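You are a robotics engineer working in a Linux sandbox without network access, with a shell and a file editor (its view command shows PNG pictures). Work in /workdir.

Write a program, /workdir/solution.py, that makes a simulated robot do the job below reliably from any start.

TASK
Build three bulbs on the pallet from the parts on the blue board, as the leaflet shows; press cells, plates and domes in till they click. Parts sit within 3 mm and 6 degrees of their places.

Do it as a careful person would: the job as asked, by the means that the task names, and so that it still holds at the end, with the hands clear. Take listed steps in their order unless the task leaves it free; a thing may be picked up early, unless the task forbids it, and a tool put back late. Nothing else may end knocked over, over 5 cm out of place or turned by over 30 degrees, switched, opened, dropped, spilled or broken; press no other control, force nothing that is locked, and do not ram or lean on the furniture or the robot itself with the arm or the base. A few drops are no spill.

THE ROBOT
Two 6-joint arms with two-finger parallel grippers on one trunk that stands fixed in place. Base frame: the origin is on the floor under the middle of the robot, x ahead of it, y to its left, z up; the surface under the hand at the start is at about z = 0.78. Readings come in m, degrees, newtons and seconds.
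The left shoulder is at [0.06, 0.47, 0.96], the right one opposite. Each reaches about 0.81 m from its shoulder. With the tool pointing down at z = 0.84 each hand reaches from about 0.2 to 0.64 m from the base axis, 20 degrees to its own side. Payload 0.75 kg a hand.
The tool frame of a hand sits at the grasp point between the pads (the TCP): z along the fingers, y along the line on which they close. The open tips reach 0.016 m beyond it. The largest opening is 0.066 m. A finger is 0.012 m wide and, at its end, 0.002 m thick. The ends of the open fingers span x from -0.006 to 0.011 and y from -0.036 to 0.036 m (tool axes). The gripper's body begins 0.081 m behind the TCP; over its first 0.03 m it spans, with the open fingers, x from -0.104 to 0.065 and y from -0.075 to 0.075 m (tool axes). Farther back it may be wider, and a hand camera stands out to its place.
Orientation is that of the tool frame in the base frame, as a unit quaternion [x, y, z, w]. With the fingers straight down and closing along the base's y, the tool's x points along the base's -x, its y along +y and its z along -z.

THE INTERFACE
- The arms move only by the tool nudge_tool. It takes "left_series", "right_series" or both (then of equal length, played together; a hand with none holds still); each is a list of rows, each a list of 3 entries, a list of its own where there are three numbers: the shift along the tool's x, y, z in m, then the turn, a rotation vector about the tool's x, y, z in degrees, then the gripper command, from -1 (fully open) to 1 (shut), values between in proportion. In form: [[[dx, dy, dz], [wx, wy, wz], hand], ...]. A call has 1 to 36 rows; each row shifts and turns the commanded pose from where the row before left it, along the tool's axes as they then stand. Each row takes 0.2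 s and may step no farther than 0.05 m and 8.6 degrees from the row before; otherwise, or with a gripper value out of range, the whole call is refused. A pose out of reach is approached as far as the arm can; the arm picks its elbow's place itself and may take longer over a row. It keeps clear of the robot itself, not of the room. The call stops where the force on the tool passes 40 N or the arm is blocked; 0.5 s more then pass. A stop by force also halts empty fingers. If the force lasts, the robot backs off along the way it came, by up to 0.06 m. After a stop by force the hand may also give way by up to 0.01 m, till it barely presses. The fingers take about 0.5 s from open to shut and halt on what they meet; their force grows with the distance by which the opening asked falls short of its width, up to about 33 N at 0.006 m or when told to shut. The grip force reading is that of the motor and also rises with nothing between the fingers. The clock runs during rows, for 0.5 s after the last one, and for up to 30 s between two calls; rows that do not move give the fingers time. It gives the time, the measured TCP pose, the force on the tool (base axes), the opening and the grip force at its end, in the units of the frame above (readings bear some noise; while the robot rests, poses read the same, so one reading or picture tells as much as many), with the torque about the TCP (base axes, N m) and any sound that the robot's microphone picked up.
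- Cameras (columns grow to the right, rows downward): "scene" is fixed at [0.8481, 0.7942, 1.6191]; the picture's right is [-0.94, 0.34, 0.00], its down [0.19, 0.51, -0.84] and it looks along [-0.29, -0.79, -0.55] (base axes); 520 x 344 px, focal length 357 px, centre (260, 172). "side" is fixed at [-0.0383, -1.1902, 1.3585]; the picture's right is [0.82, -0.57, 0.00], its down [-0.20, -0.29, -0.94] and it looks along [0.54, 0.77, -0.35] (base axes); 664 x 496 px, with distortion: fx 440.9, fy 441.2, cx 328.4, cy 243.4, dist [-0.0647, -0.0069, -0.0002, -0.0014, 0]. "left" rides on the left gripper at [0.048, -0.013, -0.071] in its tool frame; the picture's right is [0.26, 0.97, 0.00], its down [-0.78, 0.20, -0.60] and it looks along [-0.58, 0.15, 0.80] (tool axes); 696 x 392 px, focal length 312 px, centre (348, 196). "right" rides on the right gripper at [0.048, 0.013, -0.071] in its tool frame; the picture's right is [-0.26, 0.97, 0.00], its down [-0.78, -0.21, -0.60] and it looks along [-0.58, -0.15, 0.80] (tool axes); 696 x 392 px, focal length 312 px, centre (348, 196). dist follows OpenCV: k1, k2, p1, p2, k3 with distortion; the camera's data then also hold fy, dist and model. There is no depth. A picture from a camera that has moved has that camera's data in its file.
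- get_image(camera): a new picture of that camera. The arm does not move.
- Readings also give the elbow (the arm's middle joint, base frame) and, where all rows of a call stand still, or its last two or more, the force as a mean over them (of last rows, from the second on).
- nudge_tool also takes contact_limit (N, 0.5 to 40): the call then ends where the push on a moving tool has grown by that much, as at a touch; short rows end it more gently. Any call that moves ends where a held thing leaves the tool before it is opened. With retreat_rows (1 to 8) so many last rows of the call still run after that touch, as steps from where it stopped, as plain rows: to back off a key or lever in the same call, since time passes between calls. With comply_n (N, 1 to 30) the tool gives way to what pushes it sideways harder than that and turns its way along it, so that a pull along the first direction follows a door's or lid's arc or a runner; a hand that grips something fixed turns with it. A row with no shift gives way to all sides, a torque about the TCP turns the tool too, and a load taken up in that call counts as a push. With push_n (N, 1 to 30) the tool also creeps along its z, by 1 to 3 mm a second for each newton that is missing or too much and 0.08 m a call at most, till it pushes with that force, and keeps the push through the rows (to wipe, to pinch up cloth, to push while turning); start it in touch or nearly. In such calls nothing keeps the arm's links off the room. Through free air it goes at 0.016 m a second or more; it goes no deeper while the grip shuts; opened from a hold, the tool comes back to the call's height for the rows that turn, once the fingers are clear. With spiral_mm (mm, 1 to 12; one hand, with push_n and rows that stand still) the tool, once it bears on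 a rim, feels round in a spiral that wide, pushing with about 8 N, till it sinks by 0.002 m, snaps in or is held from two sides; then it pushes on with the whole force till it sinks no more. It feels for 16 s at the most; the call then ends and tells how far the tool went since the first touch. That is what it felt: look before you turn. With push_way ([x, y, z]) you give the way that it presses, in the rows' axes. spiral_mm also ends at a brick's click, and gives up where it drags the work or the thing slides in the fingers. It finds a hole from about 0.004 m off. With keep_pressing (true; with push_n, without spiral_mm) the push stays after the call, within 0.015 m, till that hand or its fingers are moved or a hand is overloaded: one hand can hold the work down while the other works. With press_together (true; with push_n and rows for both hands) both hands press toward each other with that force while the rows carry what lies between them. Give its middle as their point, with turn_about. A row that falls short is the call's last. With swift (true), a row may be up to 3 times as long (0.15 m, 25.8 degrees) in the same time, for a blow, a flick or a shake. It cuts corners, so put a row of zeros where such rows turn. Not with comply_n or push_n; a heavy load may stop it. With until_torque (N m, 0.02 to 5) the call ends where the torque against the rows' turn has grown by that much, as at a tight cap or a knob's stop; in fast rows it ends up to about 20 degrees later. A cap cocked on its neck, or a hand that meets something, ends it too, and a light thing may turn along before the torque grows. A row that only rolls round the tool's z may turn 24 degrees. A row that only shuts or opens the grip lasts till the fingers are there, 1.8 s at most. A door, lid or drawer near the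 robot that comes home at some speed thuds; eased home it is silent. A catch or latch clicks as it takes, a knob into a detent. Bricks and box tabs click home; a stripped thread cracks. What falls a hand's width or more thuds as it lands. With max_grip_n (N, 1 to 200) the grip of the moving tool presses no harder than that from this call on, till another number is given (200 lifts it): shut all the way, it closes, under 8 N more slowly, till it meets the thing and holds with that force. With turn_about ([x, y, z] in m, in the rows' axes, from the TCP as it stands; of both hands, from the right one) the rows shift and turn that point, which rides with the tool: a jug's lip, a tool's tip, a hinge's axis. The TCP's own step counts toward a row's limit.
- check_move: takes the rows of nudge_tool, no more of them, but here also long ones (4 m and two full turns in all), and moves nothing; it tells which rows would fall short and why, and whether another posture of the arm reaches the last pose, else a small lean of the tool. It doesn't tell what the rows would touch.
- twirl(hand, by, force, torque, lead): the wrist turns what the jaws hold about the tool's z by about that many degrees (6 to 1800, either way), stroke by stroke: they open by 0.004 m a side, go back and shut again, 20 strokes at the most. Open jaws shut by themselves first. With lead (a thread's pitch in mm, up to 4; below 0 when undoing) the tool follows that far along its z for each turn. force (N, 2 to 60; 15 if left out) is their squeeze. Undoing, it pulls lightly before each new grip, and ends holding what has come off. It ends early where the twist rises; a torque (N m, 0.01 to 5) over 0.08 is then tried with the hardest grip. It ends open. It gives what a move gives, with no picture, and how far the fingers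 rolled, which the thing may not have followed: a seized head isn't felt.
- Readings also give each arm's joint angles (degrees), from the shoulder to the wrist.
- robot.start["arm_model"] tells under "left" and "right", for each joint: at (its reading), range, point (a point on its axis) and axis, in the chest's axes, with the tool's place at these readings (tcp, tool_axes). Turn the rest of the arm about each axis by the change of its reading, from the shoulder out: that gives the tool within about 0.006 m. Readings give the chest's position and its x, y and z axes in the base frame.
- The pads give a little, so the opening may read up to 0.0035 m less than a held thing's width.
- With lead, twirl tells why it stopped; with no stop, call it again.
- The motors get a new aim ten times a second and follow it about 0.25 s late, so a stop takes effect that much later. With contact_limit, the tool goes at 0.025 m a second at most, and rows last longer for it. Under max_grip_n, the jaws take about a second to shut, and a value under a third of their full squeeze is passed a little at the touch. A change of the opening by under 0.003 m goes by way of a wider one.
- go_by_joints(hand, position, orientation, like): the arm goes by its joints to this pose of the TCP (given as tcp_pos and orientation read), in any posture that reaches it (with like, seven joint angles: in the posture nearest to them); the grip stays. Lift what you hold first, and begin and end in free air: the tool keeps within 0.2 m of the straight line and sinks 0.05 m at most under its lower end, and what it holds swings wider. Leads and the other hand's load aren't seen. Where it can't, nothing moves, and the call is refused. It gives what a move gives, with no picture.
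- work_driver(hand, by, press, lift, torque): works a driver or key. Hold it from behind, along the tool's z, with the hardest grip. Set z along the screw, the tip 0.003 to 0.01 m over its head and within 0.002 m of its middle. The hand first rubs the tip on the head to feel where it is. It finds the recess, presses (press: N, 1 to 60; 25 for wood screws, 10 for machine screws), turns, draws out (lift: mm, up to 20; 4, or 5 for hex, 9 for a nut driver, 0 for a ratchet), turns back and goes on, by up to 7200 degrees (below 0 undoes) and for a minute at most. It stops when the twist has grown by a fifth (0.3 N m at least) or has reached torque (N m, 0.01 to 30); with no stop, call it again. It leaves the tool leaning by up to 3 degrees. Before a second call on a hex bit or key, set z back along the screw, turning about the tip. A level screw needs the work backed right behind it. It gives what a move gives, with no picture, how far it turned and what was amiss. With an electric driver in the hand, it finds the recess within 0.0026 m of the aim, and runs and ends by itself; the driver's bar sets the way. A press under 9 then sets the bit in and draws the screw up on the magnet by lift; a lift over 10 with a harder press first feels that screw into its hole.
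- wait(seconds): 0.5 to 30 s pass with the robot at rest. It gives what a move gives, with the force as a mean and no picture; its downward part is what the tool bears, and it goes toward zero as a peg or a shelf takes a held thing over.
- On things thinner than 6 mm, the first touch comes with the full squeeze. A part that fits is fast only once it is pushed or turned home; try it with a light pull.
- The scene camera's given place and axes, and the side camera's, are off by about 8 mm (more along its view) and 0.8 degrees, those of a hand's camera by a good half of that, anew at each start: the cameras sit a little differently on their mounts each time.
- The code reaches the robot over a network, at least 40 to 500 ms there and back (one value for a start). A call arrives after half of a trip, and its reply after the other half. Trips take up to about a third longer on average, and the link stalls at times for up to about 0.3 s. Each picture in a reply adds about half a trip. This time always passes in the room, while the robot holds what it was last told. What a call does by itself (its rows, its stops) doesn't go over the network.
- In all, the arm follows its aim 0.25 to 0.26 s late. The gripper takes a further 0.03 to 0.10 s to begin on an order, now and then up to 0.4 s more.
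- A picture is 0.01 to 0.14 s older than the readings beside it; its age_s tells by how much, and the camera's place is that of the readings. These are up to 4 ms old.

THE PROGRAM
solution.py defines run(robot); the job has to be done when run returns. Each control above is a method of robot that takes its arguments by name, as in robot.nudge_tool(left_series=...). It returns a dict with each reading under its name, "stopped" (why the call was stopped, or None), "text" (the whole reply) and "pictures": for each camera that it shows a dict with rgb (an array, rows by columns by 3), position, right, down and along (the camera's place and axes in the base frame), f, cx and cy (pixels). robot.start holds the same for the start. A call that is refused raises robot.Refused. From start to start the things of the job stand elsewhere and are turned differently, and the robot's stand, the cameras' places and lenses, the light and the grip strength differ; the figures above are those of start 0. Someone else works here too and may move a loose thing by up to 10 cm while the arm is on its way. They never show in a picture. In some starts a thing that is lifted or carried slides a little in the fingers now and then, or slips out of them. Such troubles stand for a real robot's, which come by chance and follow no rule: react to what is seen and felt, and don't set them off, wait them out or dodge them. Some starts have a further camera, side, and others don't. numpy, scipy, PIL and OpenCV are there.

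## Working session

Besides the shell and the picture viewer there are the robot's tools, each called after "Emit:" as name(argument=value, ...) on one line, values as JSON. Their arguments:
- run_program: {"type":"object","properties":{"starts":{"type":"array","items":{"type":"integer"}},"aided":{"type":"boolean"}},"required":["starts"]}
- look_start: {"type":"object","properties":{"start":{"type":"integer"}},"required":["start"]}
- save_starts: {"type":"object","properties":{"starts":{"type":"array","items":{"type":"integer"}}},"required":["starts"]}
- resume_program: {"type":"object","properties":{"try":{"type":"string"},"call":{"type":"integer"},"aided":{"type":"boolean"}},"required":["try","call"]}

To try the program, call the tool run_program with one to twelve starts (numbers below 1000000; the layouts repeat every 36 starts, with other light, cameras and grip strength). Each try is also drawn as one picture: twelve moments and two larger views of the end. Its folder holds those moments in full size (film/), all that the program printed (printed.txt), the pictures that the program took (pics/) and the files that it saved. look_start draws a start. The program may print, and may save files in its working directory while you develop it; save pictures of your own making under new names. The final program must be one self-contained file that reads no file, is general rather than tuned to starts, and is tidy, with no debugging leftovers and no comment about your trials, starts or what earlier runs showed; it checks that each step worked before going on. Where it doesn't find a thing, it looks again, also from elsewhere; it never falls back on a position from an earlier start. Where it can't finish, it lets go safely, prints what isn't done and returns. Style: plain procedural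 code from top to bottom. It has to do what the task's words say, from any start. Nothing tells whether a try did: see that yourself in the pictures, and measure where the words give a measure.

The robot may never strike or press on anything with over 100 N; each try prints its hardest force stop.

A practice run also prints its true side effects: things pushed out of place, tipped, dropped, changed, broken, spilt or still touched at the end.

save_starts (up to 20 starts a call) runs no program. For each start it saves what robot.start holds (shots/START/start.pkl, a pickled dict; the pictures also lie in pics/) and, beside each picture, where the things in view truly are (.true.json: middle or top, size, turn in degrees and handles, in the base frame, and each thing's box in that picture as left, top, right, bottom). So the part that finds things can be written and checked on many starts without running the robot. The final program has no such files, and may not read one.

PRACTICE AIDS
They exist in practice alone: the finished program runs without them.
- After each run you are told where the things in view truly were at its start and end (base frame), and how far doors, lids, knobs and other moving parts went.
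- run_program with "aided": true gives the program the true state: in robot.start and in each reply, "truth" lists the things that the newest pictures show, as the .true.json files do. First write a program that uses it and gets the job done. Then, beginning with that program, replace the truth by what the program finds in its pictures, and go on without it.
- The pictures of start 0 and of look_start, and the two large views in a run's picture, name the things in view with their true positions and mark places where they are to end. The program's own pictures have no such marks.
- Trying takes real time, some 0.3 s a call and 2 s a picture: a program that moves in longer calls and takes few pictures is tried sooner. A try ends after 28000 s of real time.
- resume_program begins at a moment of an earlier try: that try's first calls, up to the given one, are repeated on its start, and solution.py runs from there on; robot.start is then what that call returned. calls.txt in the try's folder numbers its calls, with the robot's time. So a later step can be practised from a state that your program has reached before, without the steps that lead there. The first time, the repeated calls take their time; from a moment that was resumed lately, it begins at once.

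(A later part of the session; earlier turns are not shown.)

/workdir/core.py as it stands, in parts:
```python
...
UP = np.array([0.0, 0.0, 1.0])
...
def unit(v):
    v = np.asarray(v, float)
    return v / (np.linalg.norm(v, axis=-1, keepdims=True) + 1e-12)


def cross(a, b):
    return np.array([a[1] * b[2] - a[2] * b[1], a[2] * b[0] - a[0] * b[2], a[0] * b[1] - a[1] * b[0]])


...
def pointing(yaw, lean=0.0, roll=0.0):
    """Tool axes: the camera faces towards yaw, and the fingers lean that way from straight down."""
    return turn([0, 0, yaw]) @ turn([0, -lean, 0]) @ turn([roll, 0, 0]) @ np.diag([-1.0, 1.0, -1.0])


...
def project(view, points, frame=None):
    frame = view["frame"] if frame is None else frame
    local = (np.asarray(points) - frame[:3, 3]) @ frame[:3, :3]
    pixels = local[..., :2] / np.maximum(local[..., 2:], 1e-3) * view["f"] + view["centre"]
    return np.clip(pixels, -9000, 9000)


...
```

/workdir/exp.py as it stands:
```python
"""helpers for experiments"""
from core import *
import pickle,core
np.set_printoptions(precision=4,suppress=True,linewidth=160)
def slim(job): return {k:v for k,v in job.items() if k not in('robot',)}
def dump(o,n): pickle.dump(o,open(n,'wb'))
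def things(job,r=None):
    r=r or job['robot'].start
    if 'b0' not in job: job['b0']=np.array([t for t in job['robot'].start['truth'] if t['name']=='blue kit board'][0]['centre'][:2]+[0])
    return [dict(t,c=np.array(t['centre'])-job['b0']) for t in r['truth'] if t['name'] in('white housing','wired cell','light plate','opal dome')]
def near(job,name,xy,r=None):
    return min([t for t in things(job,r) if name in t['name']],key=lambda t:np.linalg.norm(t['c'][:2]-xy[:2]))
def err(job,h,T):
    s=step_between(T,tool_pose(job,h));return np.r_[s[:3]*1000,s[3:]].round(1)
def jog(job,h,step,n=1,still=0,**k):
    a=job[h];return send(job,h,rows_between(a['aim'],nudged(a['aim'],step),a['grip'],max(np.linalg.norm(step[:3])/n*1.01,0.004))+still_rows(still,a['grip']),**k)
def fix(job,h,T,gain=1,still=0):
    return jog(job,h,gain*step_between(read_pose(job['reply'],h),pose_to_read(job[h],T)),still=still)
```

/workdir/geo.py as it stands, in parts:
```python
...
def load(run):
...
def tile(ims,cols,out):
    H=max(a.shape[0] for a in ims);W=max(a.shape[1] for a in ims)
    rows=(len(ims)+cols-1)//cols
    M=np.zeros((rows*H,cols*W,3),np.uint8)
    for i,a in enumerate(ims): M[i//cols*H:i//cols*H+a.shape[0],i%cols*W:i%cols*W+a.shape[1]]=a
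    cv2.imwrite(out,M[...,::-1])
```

View /workdir/v/a.png

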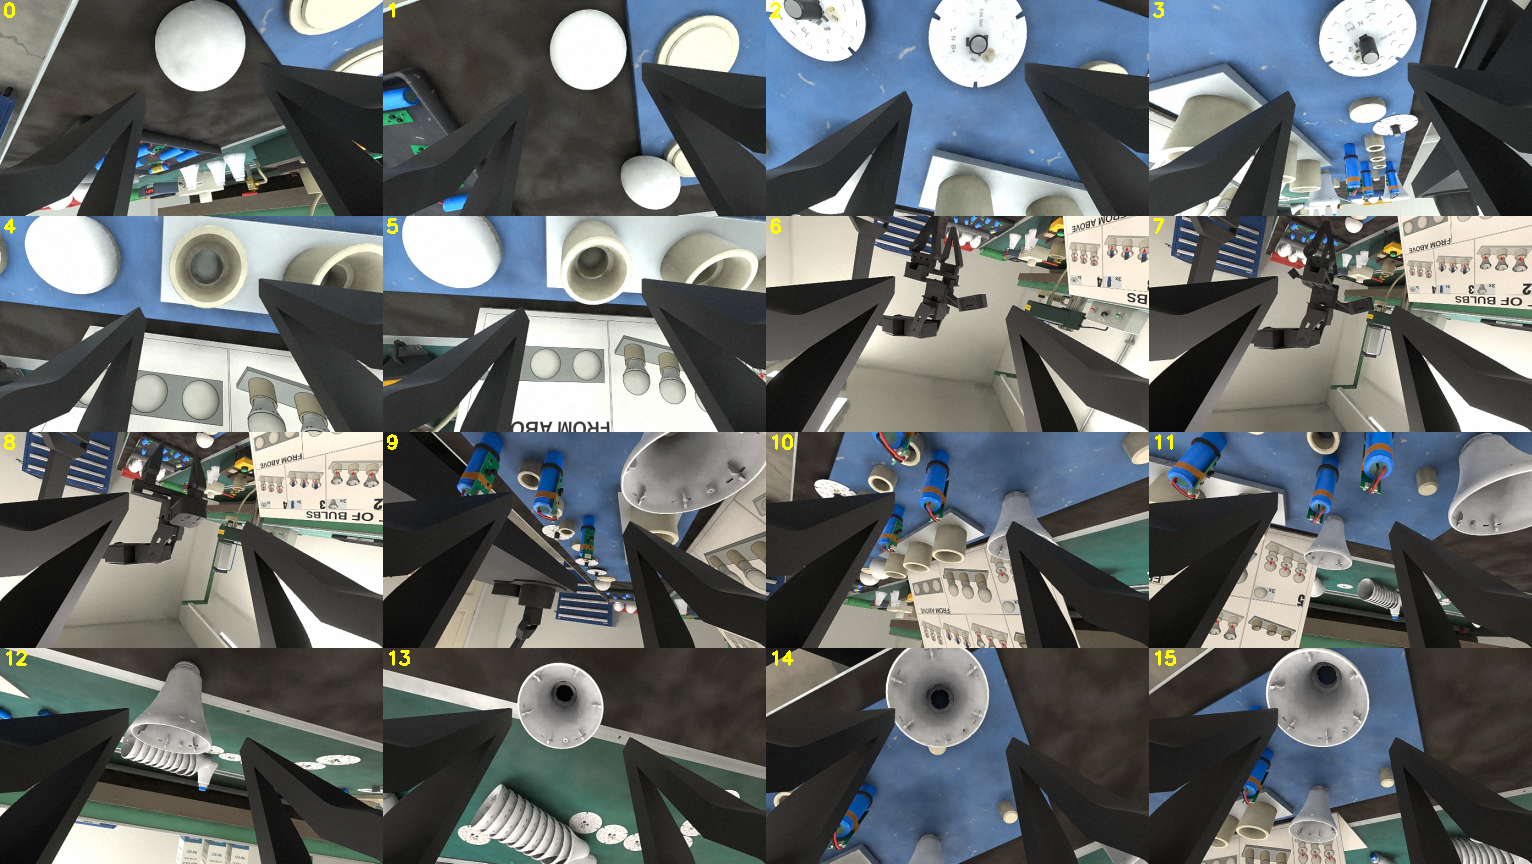

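```bash
cd /workdir; cat > rect.py <<'E'
from exp import *
import geo
def rect(v,o,ex,ey,w,h,res,grid=0.01,gam=1):
    """image on the plane through o; w=(x0,x1) h=(y0,y1)"""
    X,Y=np.meshgrid(np.arange(w[0],w[1],res),np.arange(h[1],h[0],-res))
    uv=project(v,o+X[...,None]*ex+Y[...,None]*ey).astype(np.float32)
    im=cv2.remap(v['rgb'],uv,None,cv2.INTER_CUBIC);im=(255*(im/255.)**gam).astype(np.uint8)
    for x in np.arange(np.ceil(w[0]/grid),w[1]/grid)*grid:
        for y in np.arange(np.ceil(h[0]/grid),h[1]/grid)*grid:
            cv2.drawMarker(im,(int(round((x-w[0])/res)),int(round((h[1]-y)/res))),(255,0,0) if abs(x)+abs(y)>1e-6 else (255,255,0),cv2.MARKER_CROSS,5)
    return im
def side(v,o,w,h,res,**k):
    d=o-v['frame'][:3,3];ex=unit(cross(d,UP));return rect(v,o,ex,UP,w,h,res,**k)
E
python3 - <<'E'
from rect import *
job,V,T=pickle.load(open('runs/006_start0/job.pkl','rb'))
r=.00024
ims=[side(V[12],np.array([.175,.438,.78]),(-.045,.045),(-.02,.1),r),
side(V[9],np.array([-.038,.185,.788]),(-.045,.045),(-.02,.1),r),
side(V[11],np.array([-.038,.185,.788]),(-.045,.045),(-.02,.1),r),
side(V[9],np.array([-.028,.07,.788]),(-.045,.045),(-.02,.1),r),
rect(V[14],np.array([-.094,.308,.86]),np.array([1,0,0]),np.array([0,1,0]),(-.045,.045),(-.06,.06),r),
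rect(V[2],np.array([-.079,-.127,.7985]),np.array([1,0,0]),np.array([0,1,0]),(-.045,.045),(-.06,.06),r,gam=2),
side(V[3],np.array([-.079,-.127,.797]),(-.045,.045),(-.06,.06),r,gam=2),
rect(V[4],np.array([.058,-.095,.81]),np.array([1,0,0]),np.array([0,1,0]),(-.045,.045),(-.06,.06),r),
]
geo.tile(ims,4,'v/a.png')
ims=[]
for i,R in((6,pointing(30)),(7,pointing(30)),(8,pointing(90))):
    ex=R[:,0] if i<8 else R[:,1]
    ims.append(rect(V[i],np.array([-.1,-.1,1.0]),ex,UP,(-.14,.14),(-.04,.26),.00055,grid=.02,gam=.55))
geo.tile(ims,3,'v/b.png')
E
```

```text
(no output)
```

View /workdir/v/a.png

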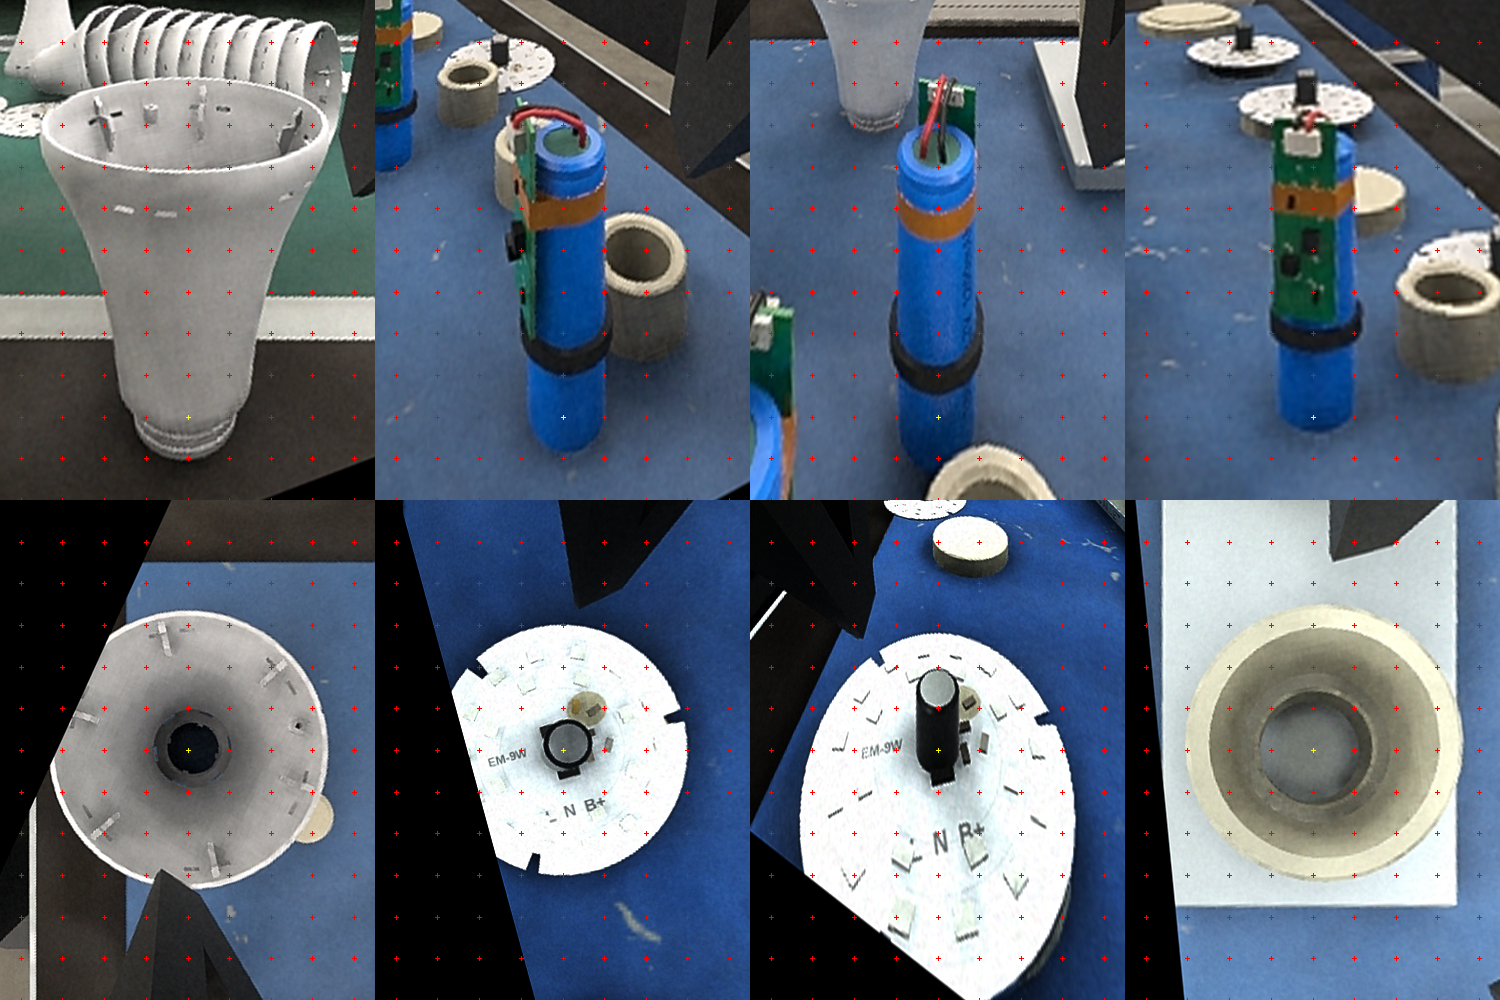

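View /workdir/v/b.png

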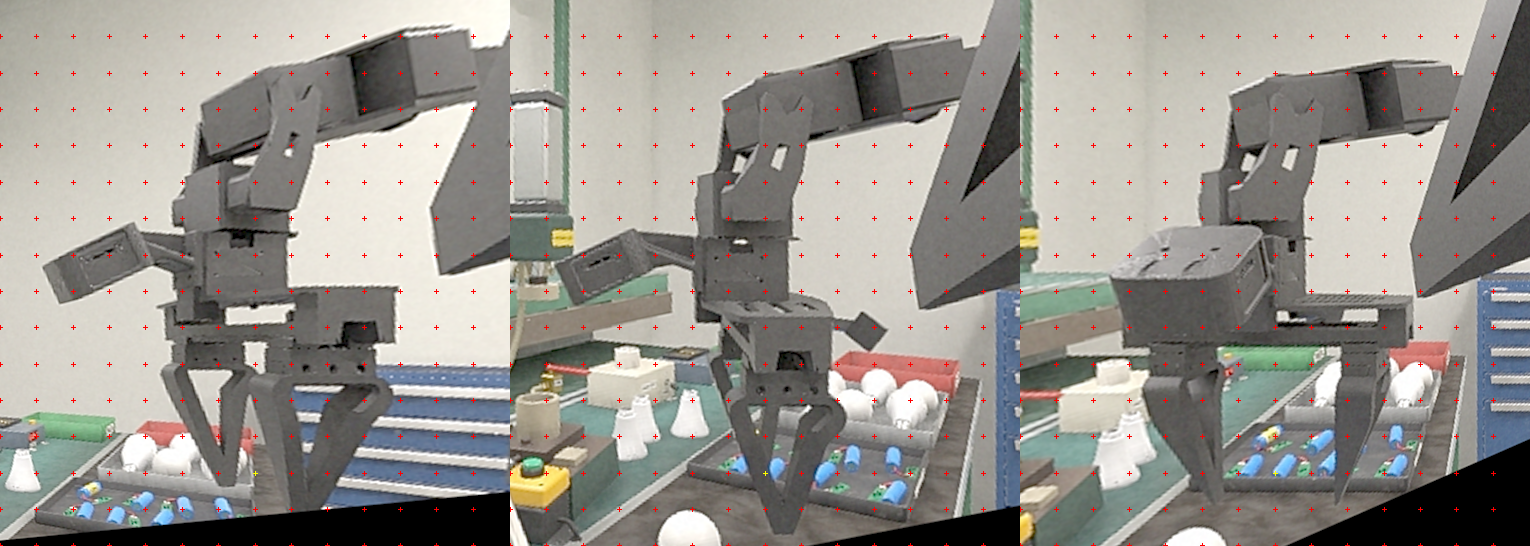

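```bash
cd /workdir && ls && wc -l src/* && cat src/1_base.py
```

```text
__pycache__
build.sh
core.py
dev.py
exp.py
fing.py
fing2.py
fx.npy
fx2.npy
geo.py
kin.pkl
kin.py
kin2.py
lm.py
lm2.pkl
lm2.py
lmx.npy
mont.py
pics
rect.py
runs
shots
solution.py
src
start0
t.py
tab.py
v
  244 src/1_base.py
  287 src/2_cam.py
   80 src/5_go.py
  611 total
"""Build three bulbs on the pallet: housings, then cells, then plates, then domes.

All places are in the board's frame: the origin lies on the floor under the middle of the blue
board, x points away from the robot, y along the board and z up. Poses are 4 x 4 matrices,
lengths are metres and angles are degrees.
"""
import cv2
import numpy as np
from scipy import ndimage
from scipy.spatial.transform import Rotation

UP = np.array([0.0, 0.0, 1.0])
HANDS = ("left", "right")

# The board and what is fixed on it.
MAT_Z, BOARD_Z = 0.780, 0.788
BOARD_HALF = (0.12, 0.38)
PALLET_X, PALLET_HALF, PALLET_Z = 0.058, (0.038, 0.135), 0.7996
SOCKETS = [np.array([PALLET_X, y, 0.844]) for y in (0.095, 0.0, -0.095)]
SOCKET_RADII = (0.0258, 0.0212)
PEGS = [(0.062, 0.210), (0.062, 0.322), (-0.055, 0.285)]
CELL_RINGS = [(-0.07, 0.055), (-0.07, 0.115), (-0.07, 0.175)]
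PLATE_PADS = [(-0.07, -0.035), (-0.07, -0.130), (-0.07, -0.225)]
DOME_PADS = [(0.062, -0.210), (0.062, -0.322), (-0.055, -0.328)]
HOLDERS = [(xy, radius, top) for places, radius, top in (
    (PEGS, 0.0091, 0.8105), (CELL_RINGS, 0.014, 0.8057), (PLATE_PADS, 0.02, 0.797),
    (DOME_PADS, 0.033, 0.795)) for xy in places]

# The arm, and a finger in the tool's frame with y counted from half the opening.
UPPER_ARM, FOREARM, WRIST_TO_TCP = 0.3058, 0.2999, 0.1999
FULL_OPENING = 0.066
FINGERTIP = np.array([0.0043, 0.0, 0.0155])
FINGER_EDGES = np.array([[(7.59, 0.05, 15.59), (-1.2, -0.14, 15.17)],
                         [(-1.18, 0.1, 13.5), (-17.01, 4.51, -30.0)],
                         [(18.33, 21.9, -30.0), (9.57, 3.02, 13.5)]]) / 1000
FINGER_WEDGE = np.array([(9.2, 0, 15.6), (9.2, 2.1, 15.6), (-0.6, 0, 15.2), (-0.6, 2.1, 15.2),
                         (22.4, 6.6, -50), (22.4, 30.6, -50), (-24.3, 6.6, -50),
                         (-24.3, 30, -50)]) / 1000
FINGER_ROOT = np.array([(x, y, z) for x, z in ((19, -36), (27, -45), (29, -52), (26, -59), (0, -59))
                        for y in (6, 31)]) / 1000


# ---------------------------------------------------------------- geometry

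def unit(v):
    v = np.asarray(v, float)
    return v / (np.linalg.norm(v, axis=-1, keepdims=True) + 1e-12)


def cross(a, b):
    return np.array([a[1] * b[2] - a[2] * b[1], a[2] * b[0] - a[0] * b[2], a[0] * b[1] - a[1] * b[0]])


def turn(vector):
    """The rotation matrix of a rotation vector."""
    return cv2.Rodrigues(np.radians(np.asarray(vector, float)))[0]


def turn_vector(rotation):
    return Rotation.from_matrix(rotation).as_rotvec(degrees=True)


def angle_between(a, b):
    return float(np.degrees(np.arctan2(np.linalg.norm(cross(a, b)), np.dot(a, b))))


def angle_about(a, b, axis):
    return float(np.degrees(np.arctan2(cross(a, b) @ axis, np.dot(a, b))))


def turn_onto(a, b):
    """The least rotation that takes direction a to direction b."""
    return turn(unit(cross(a, b)) * angle_between(a, b))


def pose(place=(0, 0, 0), rotation=None):
    result = np.eye(4)
    result[:3, 3] = place
    if rotation is not None:
        result[:3, :3] = rotation
    return result


def inverse(frame):
    return pose(-frame[:3, :3].T @ frame[:3, 3], frame[:3, :3].T)


def apply(frame, points):
    return np.asarray(points) @ frame[:3, :3].T + frame[:3, 3]


def shifted(frame, by):
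    return pose(frame[:3, 3] + by, frame[:3, :3])


def nudged(frame, step):
    """The pose after a step of six numbers: a shift and a turn about its own origin."""
    return pose(frame[:3, 3] + step[:3], turn(step[3:6]) @ frame[:3, :3])


def step_between(a, b):
    return np.r_[b[:3, 3] - a[:3, 3], turn_vector(b[:3, :3] @ a[:3, :3].T)]


def turned_about(point, vector):
    rotation = turn(vector)
    return pose(point - rotation @ point, rotation)


def pointing(yaw, lean=0.0, roll=0.0):
    """Tool axes: the camera faces towards yaw, and the fingers lean that way from straight down."""
    return turn([0, 0, yaw]) @ turn([0, -lean, 0]) @ turn([roll, 0, 0]) @ np.diag([-1.0, 1.0, -1.0])


def spokes(count):
    angles = np.arange(count) * 2 * np.pi / count
    return np.stack([np.cos(angles), np.sin(angles), 0 * angles], -1)


def circle(centre, radius, count):
    return np.asarray(centre) + radius * spokes(count)


# ---------------------------------------------------------------- the arms

# What the motors' readings miss: six joint offsets, the shoulder's place and tilt, and the
# tool's place and turn. These are the sizes to be expected of them.
ERROR_SIZES = np.array([3, 1, 1, 2.5, 2.5, 2.5] + [0.04, 0.04, 0.003, 0.4, 0.4]
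                       + [0.002] * 3 + [0.4] * 3)


def read_pose(reply, hand):
    return pose(reply[hand + "_tcp_pos"], Rotation.from_quat(reply[hand + "_orientation"]).as_matrix())


def linkage(arm, read):
    """The joints' axes and a point on each, for a tool pose as the motors read it."""
    shoulder, along = arm["shoulder"], read[:3, 2]
    wrist = read[:3, 3] - WRIST_TO_TCP * along
    span = wrist - shoulder
    length = np.linalg.norm(span)
    out = unit([span[0], span[1], 0.0])
    side = cross(UP, out)
    cosine = (UPPER_ARM ** 2 + length ** 2 - FOREARM ** 2) / (2 * UPPER_ARM * length)
    rise = np.arcsin(span[2] / length) + np.arccos(min(cosine, 1.0))
    elbow = shoulder + UPPER_ARM * (np.cos(rise) * out + np.sin(rise) * UP)
    fore = unit(wrist - elbow)
    return [UP, side, side, fore, unit(cross(fore, along)), along], [shoulder, shoulder, elbow] + [wrist] * 3


def true_pose(arm, read, errors=None):
    """Where the tool truly is, in the board's frame, when the motors read this pose."""
    errors = arm["errors"] if errors is None else errors
    result = arm["base"] @ pose(errors[6:9]) @ turned_about(arm["shoulder"], [*errors[9:11], 0])
    for axis, point, offset in zip(*linkage(arm, read), errors):
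        result = result @ turned_about(point, axis * offset)
    return result @ read @ pose(errors[11:14], turn(errors[14:17]))


def pose_to_read(arm, target):
    """The reading at which the tool is truly at the target."""
    read = inverse(arm["base"]) @ target
    for _ in range(4):
        read = read @ inverse(true_pose(arm, read)) @ target
    return read


def posture(arm, target):
    """Shoulder-to-wrist distance and the three wrist angles at a pose of the tool."""
    read = inverse(arm["base"]) @ shifted(target, -arm["base"][:3, :3] @ arm["errors"][6:9])
    (_, side, _, fore, bend, along), points = linkage(arm, read)
    return (np.linalg.norm(points[3] - points[0]), angle_about(side, bend, fore),
            angle_between(fore, along), angle_about(bend, read[:3, 1], along))


def reachable(arm, target, stretch=0.588):
    length, twist, bend, roll = posture(arm, target)
    return 0.16 < length < stretch and abs(twist) < 120 and 12 < bend < 121 and abs(roll) < 165


def outward(arm, place):
    """The direction, as a yaw, in which the arm reaches out to a place."""
    way = np.asarray(place)[:2] - apply(arm["base"], arm["shoulder"])[:2]
    return float(np.degrees(np.arctan2(way[1], way[0])))


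def tool_pose(job, hand):
    return true_pose(job[hand], read_pose(job["reply"], hand))


def opening(job, hand):
    return job["reply"][hand + "_opening"]


def grip_for(width):
    return float(np.clip(1 - 2 * width / FULL_OPENING, -1, 1))


def send(job, hand, rows, **options):
    """Play rows on one hand, and keep track of the pose that it is commanded to."""
    arm = job[hand]
    reply = job["reply"] = job["robot"].nudge_tool(**{hand + "_series": rows}, **options)
    for shift, vector, _ in rows:
        arm["aim"] = arm["aim"] @ pose(shift, turn(vector))
    arm["grip"] = rows[-1][2]
    read = read_pose(reply, hand)
    lag = step_between(read, arm["aim"])
    if reply["stopped"] or np.linalg.norm(lag[:3]) > 0.02 or np.linalg.norm(lag[3:]) > 4:
        arm["aim"] = read
    return reply


def rows_between(start, end, grip, pace):
    """Rows along a straight line from one commanded pose to another."""
    step = step_between(start, end)
    count = int(max(np.linalg.norm(step[:3]) / pace, np.linalg.norm(step[3:]) / min(8, 300 * pace))) + 1
    rows = []
    for k in range(count):
        axes = nudged(start, step * k / count)[:3, :3]
        rows.append([(axes.T @ step[:3] / count).tolist(), (axes.T @ step[3:] / count).tolist(), grip])
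    return rows


def still_rows(count, grip):
    return [[[0, 0, 0], [0, 0, 0], grip] for _ in range(count)]


def move(job, hand, *targets, pace=0.03, **options):
    """Go through the poses in straight lines. False if the arm was stopped on the way."""
    arm = job[hand]
    rows, start = [], arm["aim"]
    for target in targets:
        end = pose_to_read(arm, target)
        rows += rows_between(start, end, arm["grip"], pace)
        start = end
    rows += still_rows(1, arm["grip"])
    for k in range(0, len(rows), 36):
        if send(job, hand, rows[k:k + 36], **options)["stopped"]:
            return False
    return True


def set_grip(job, hand, grip, **options):
    return send(job, hand, still_rows(3, grip), **options)
```

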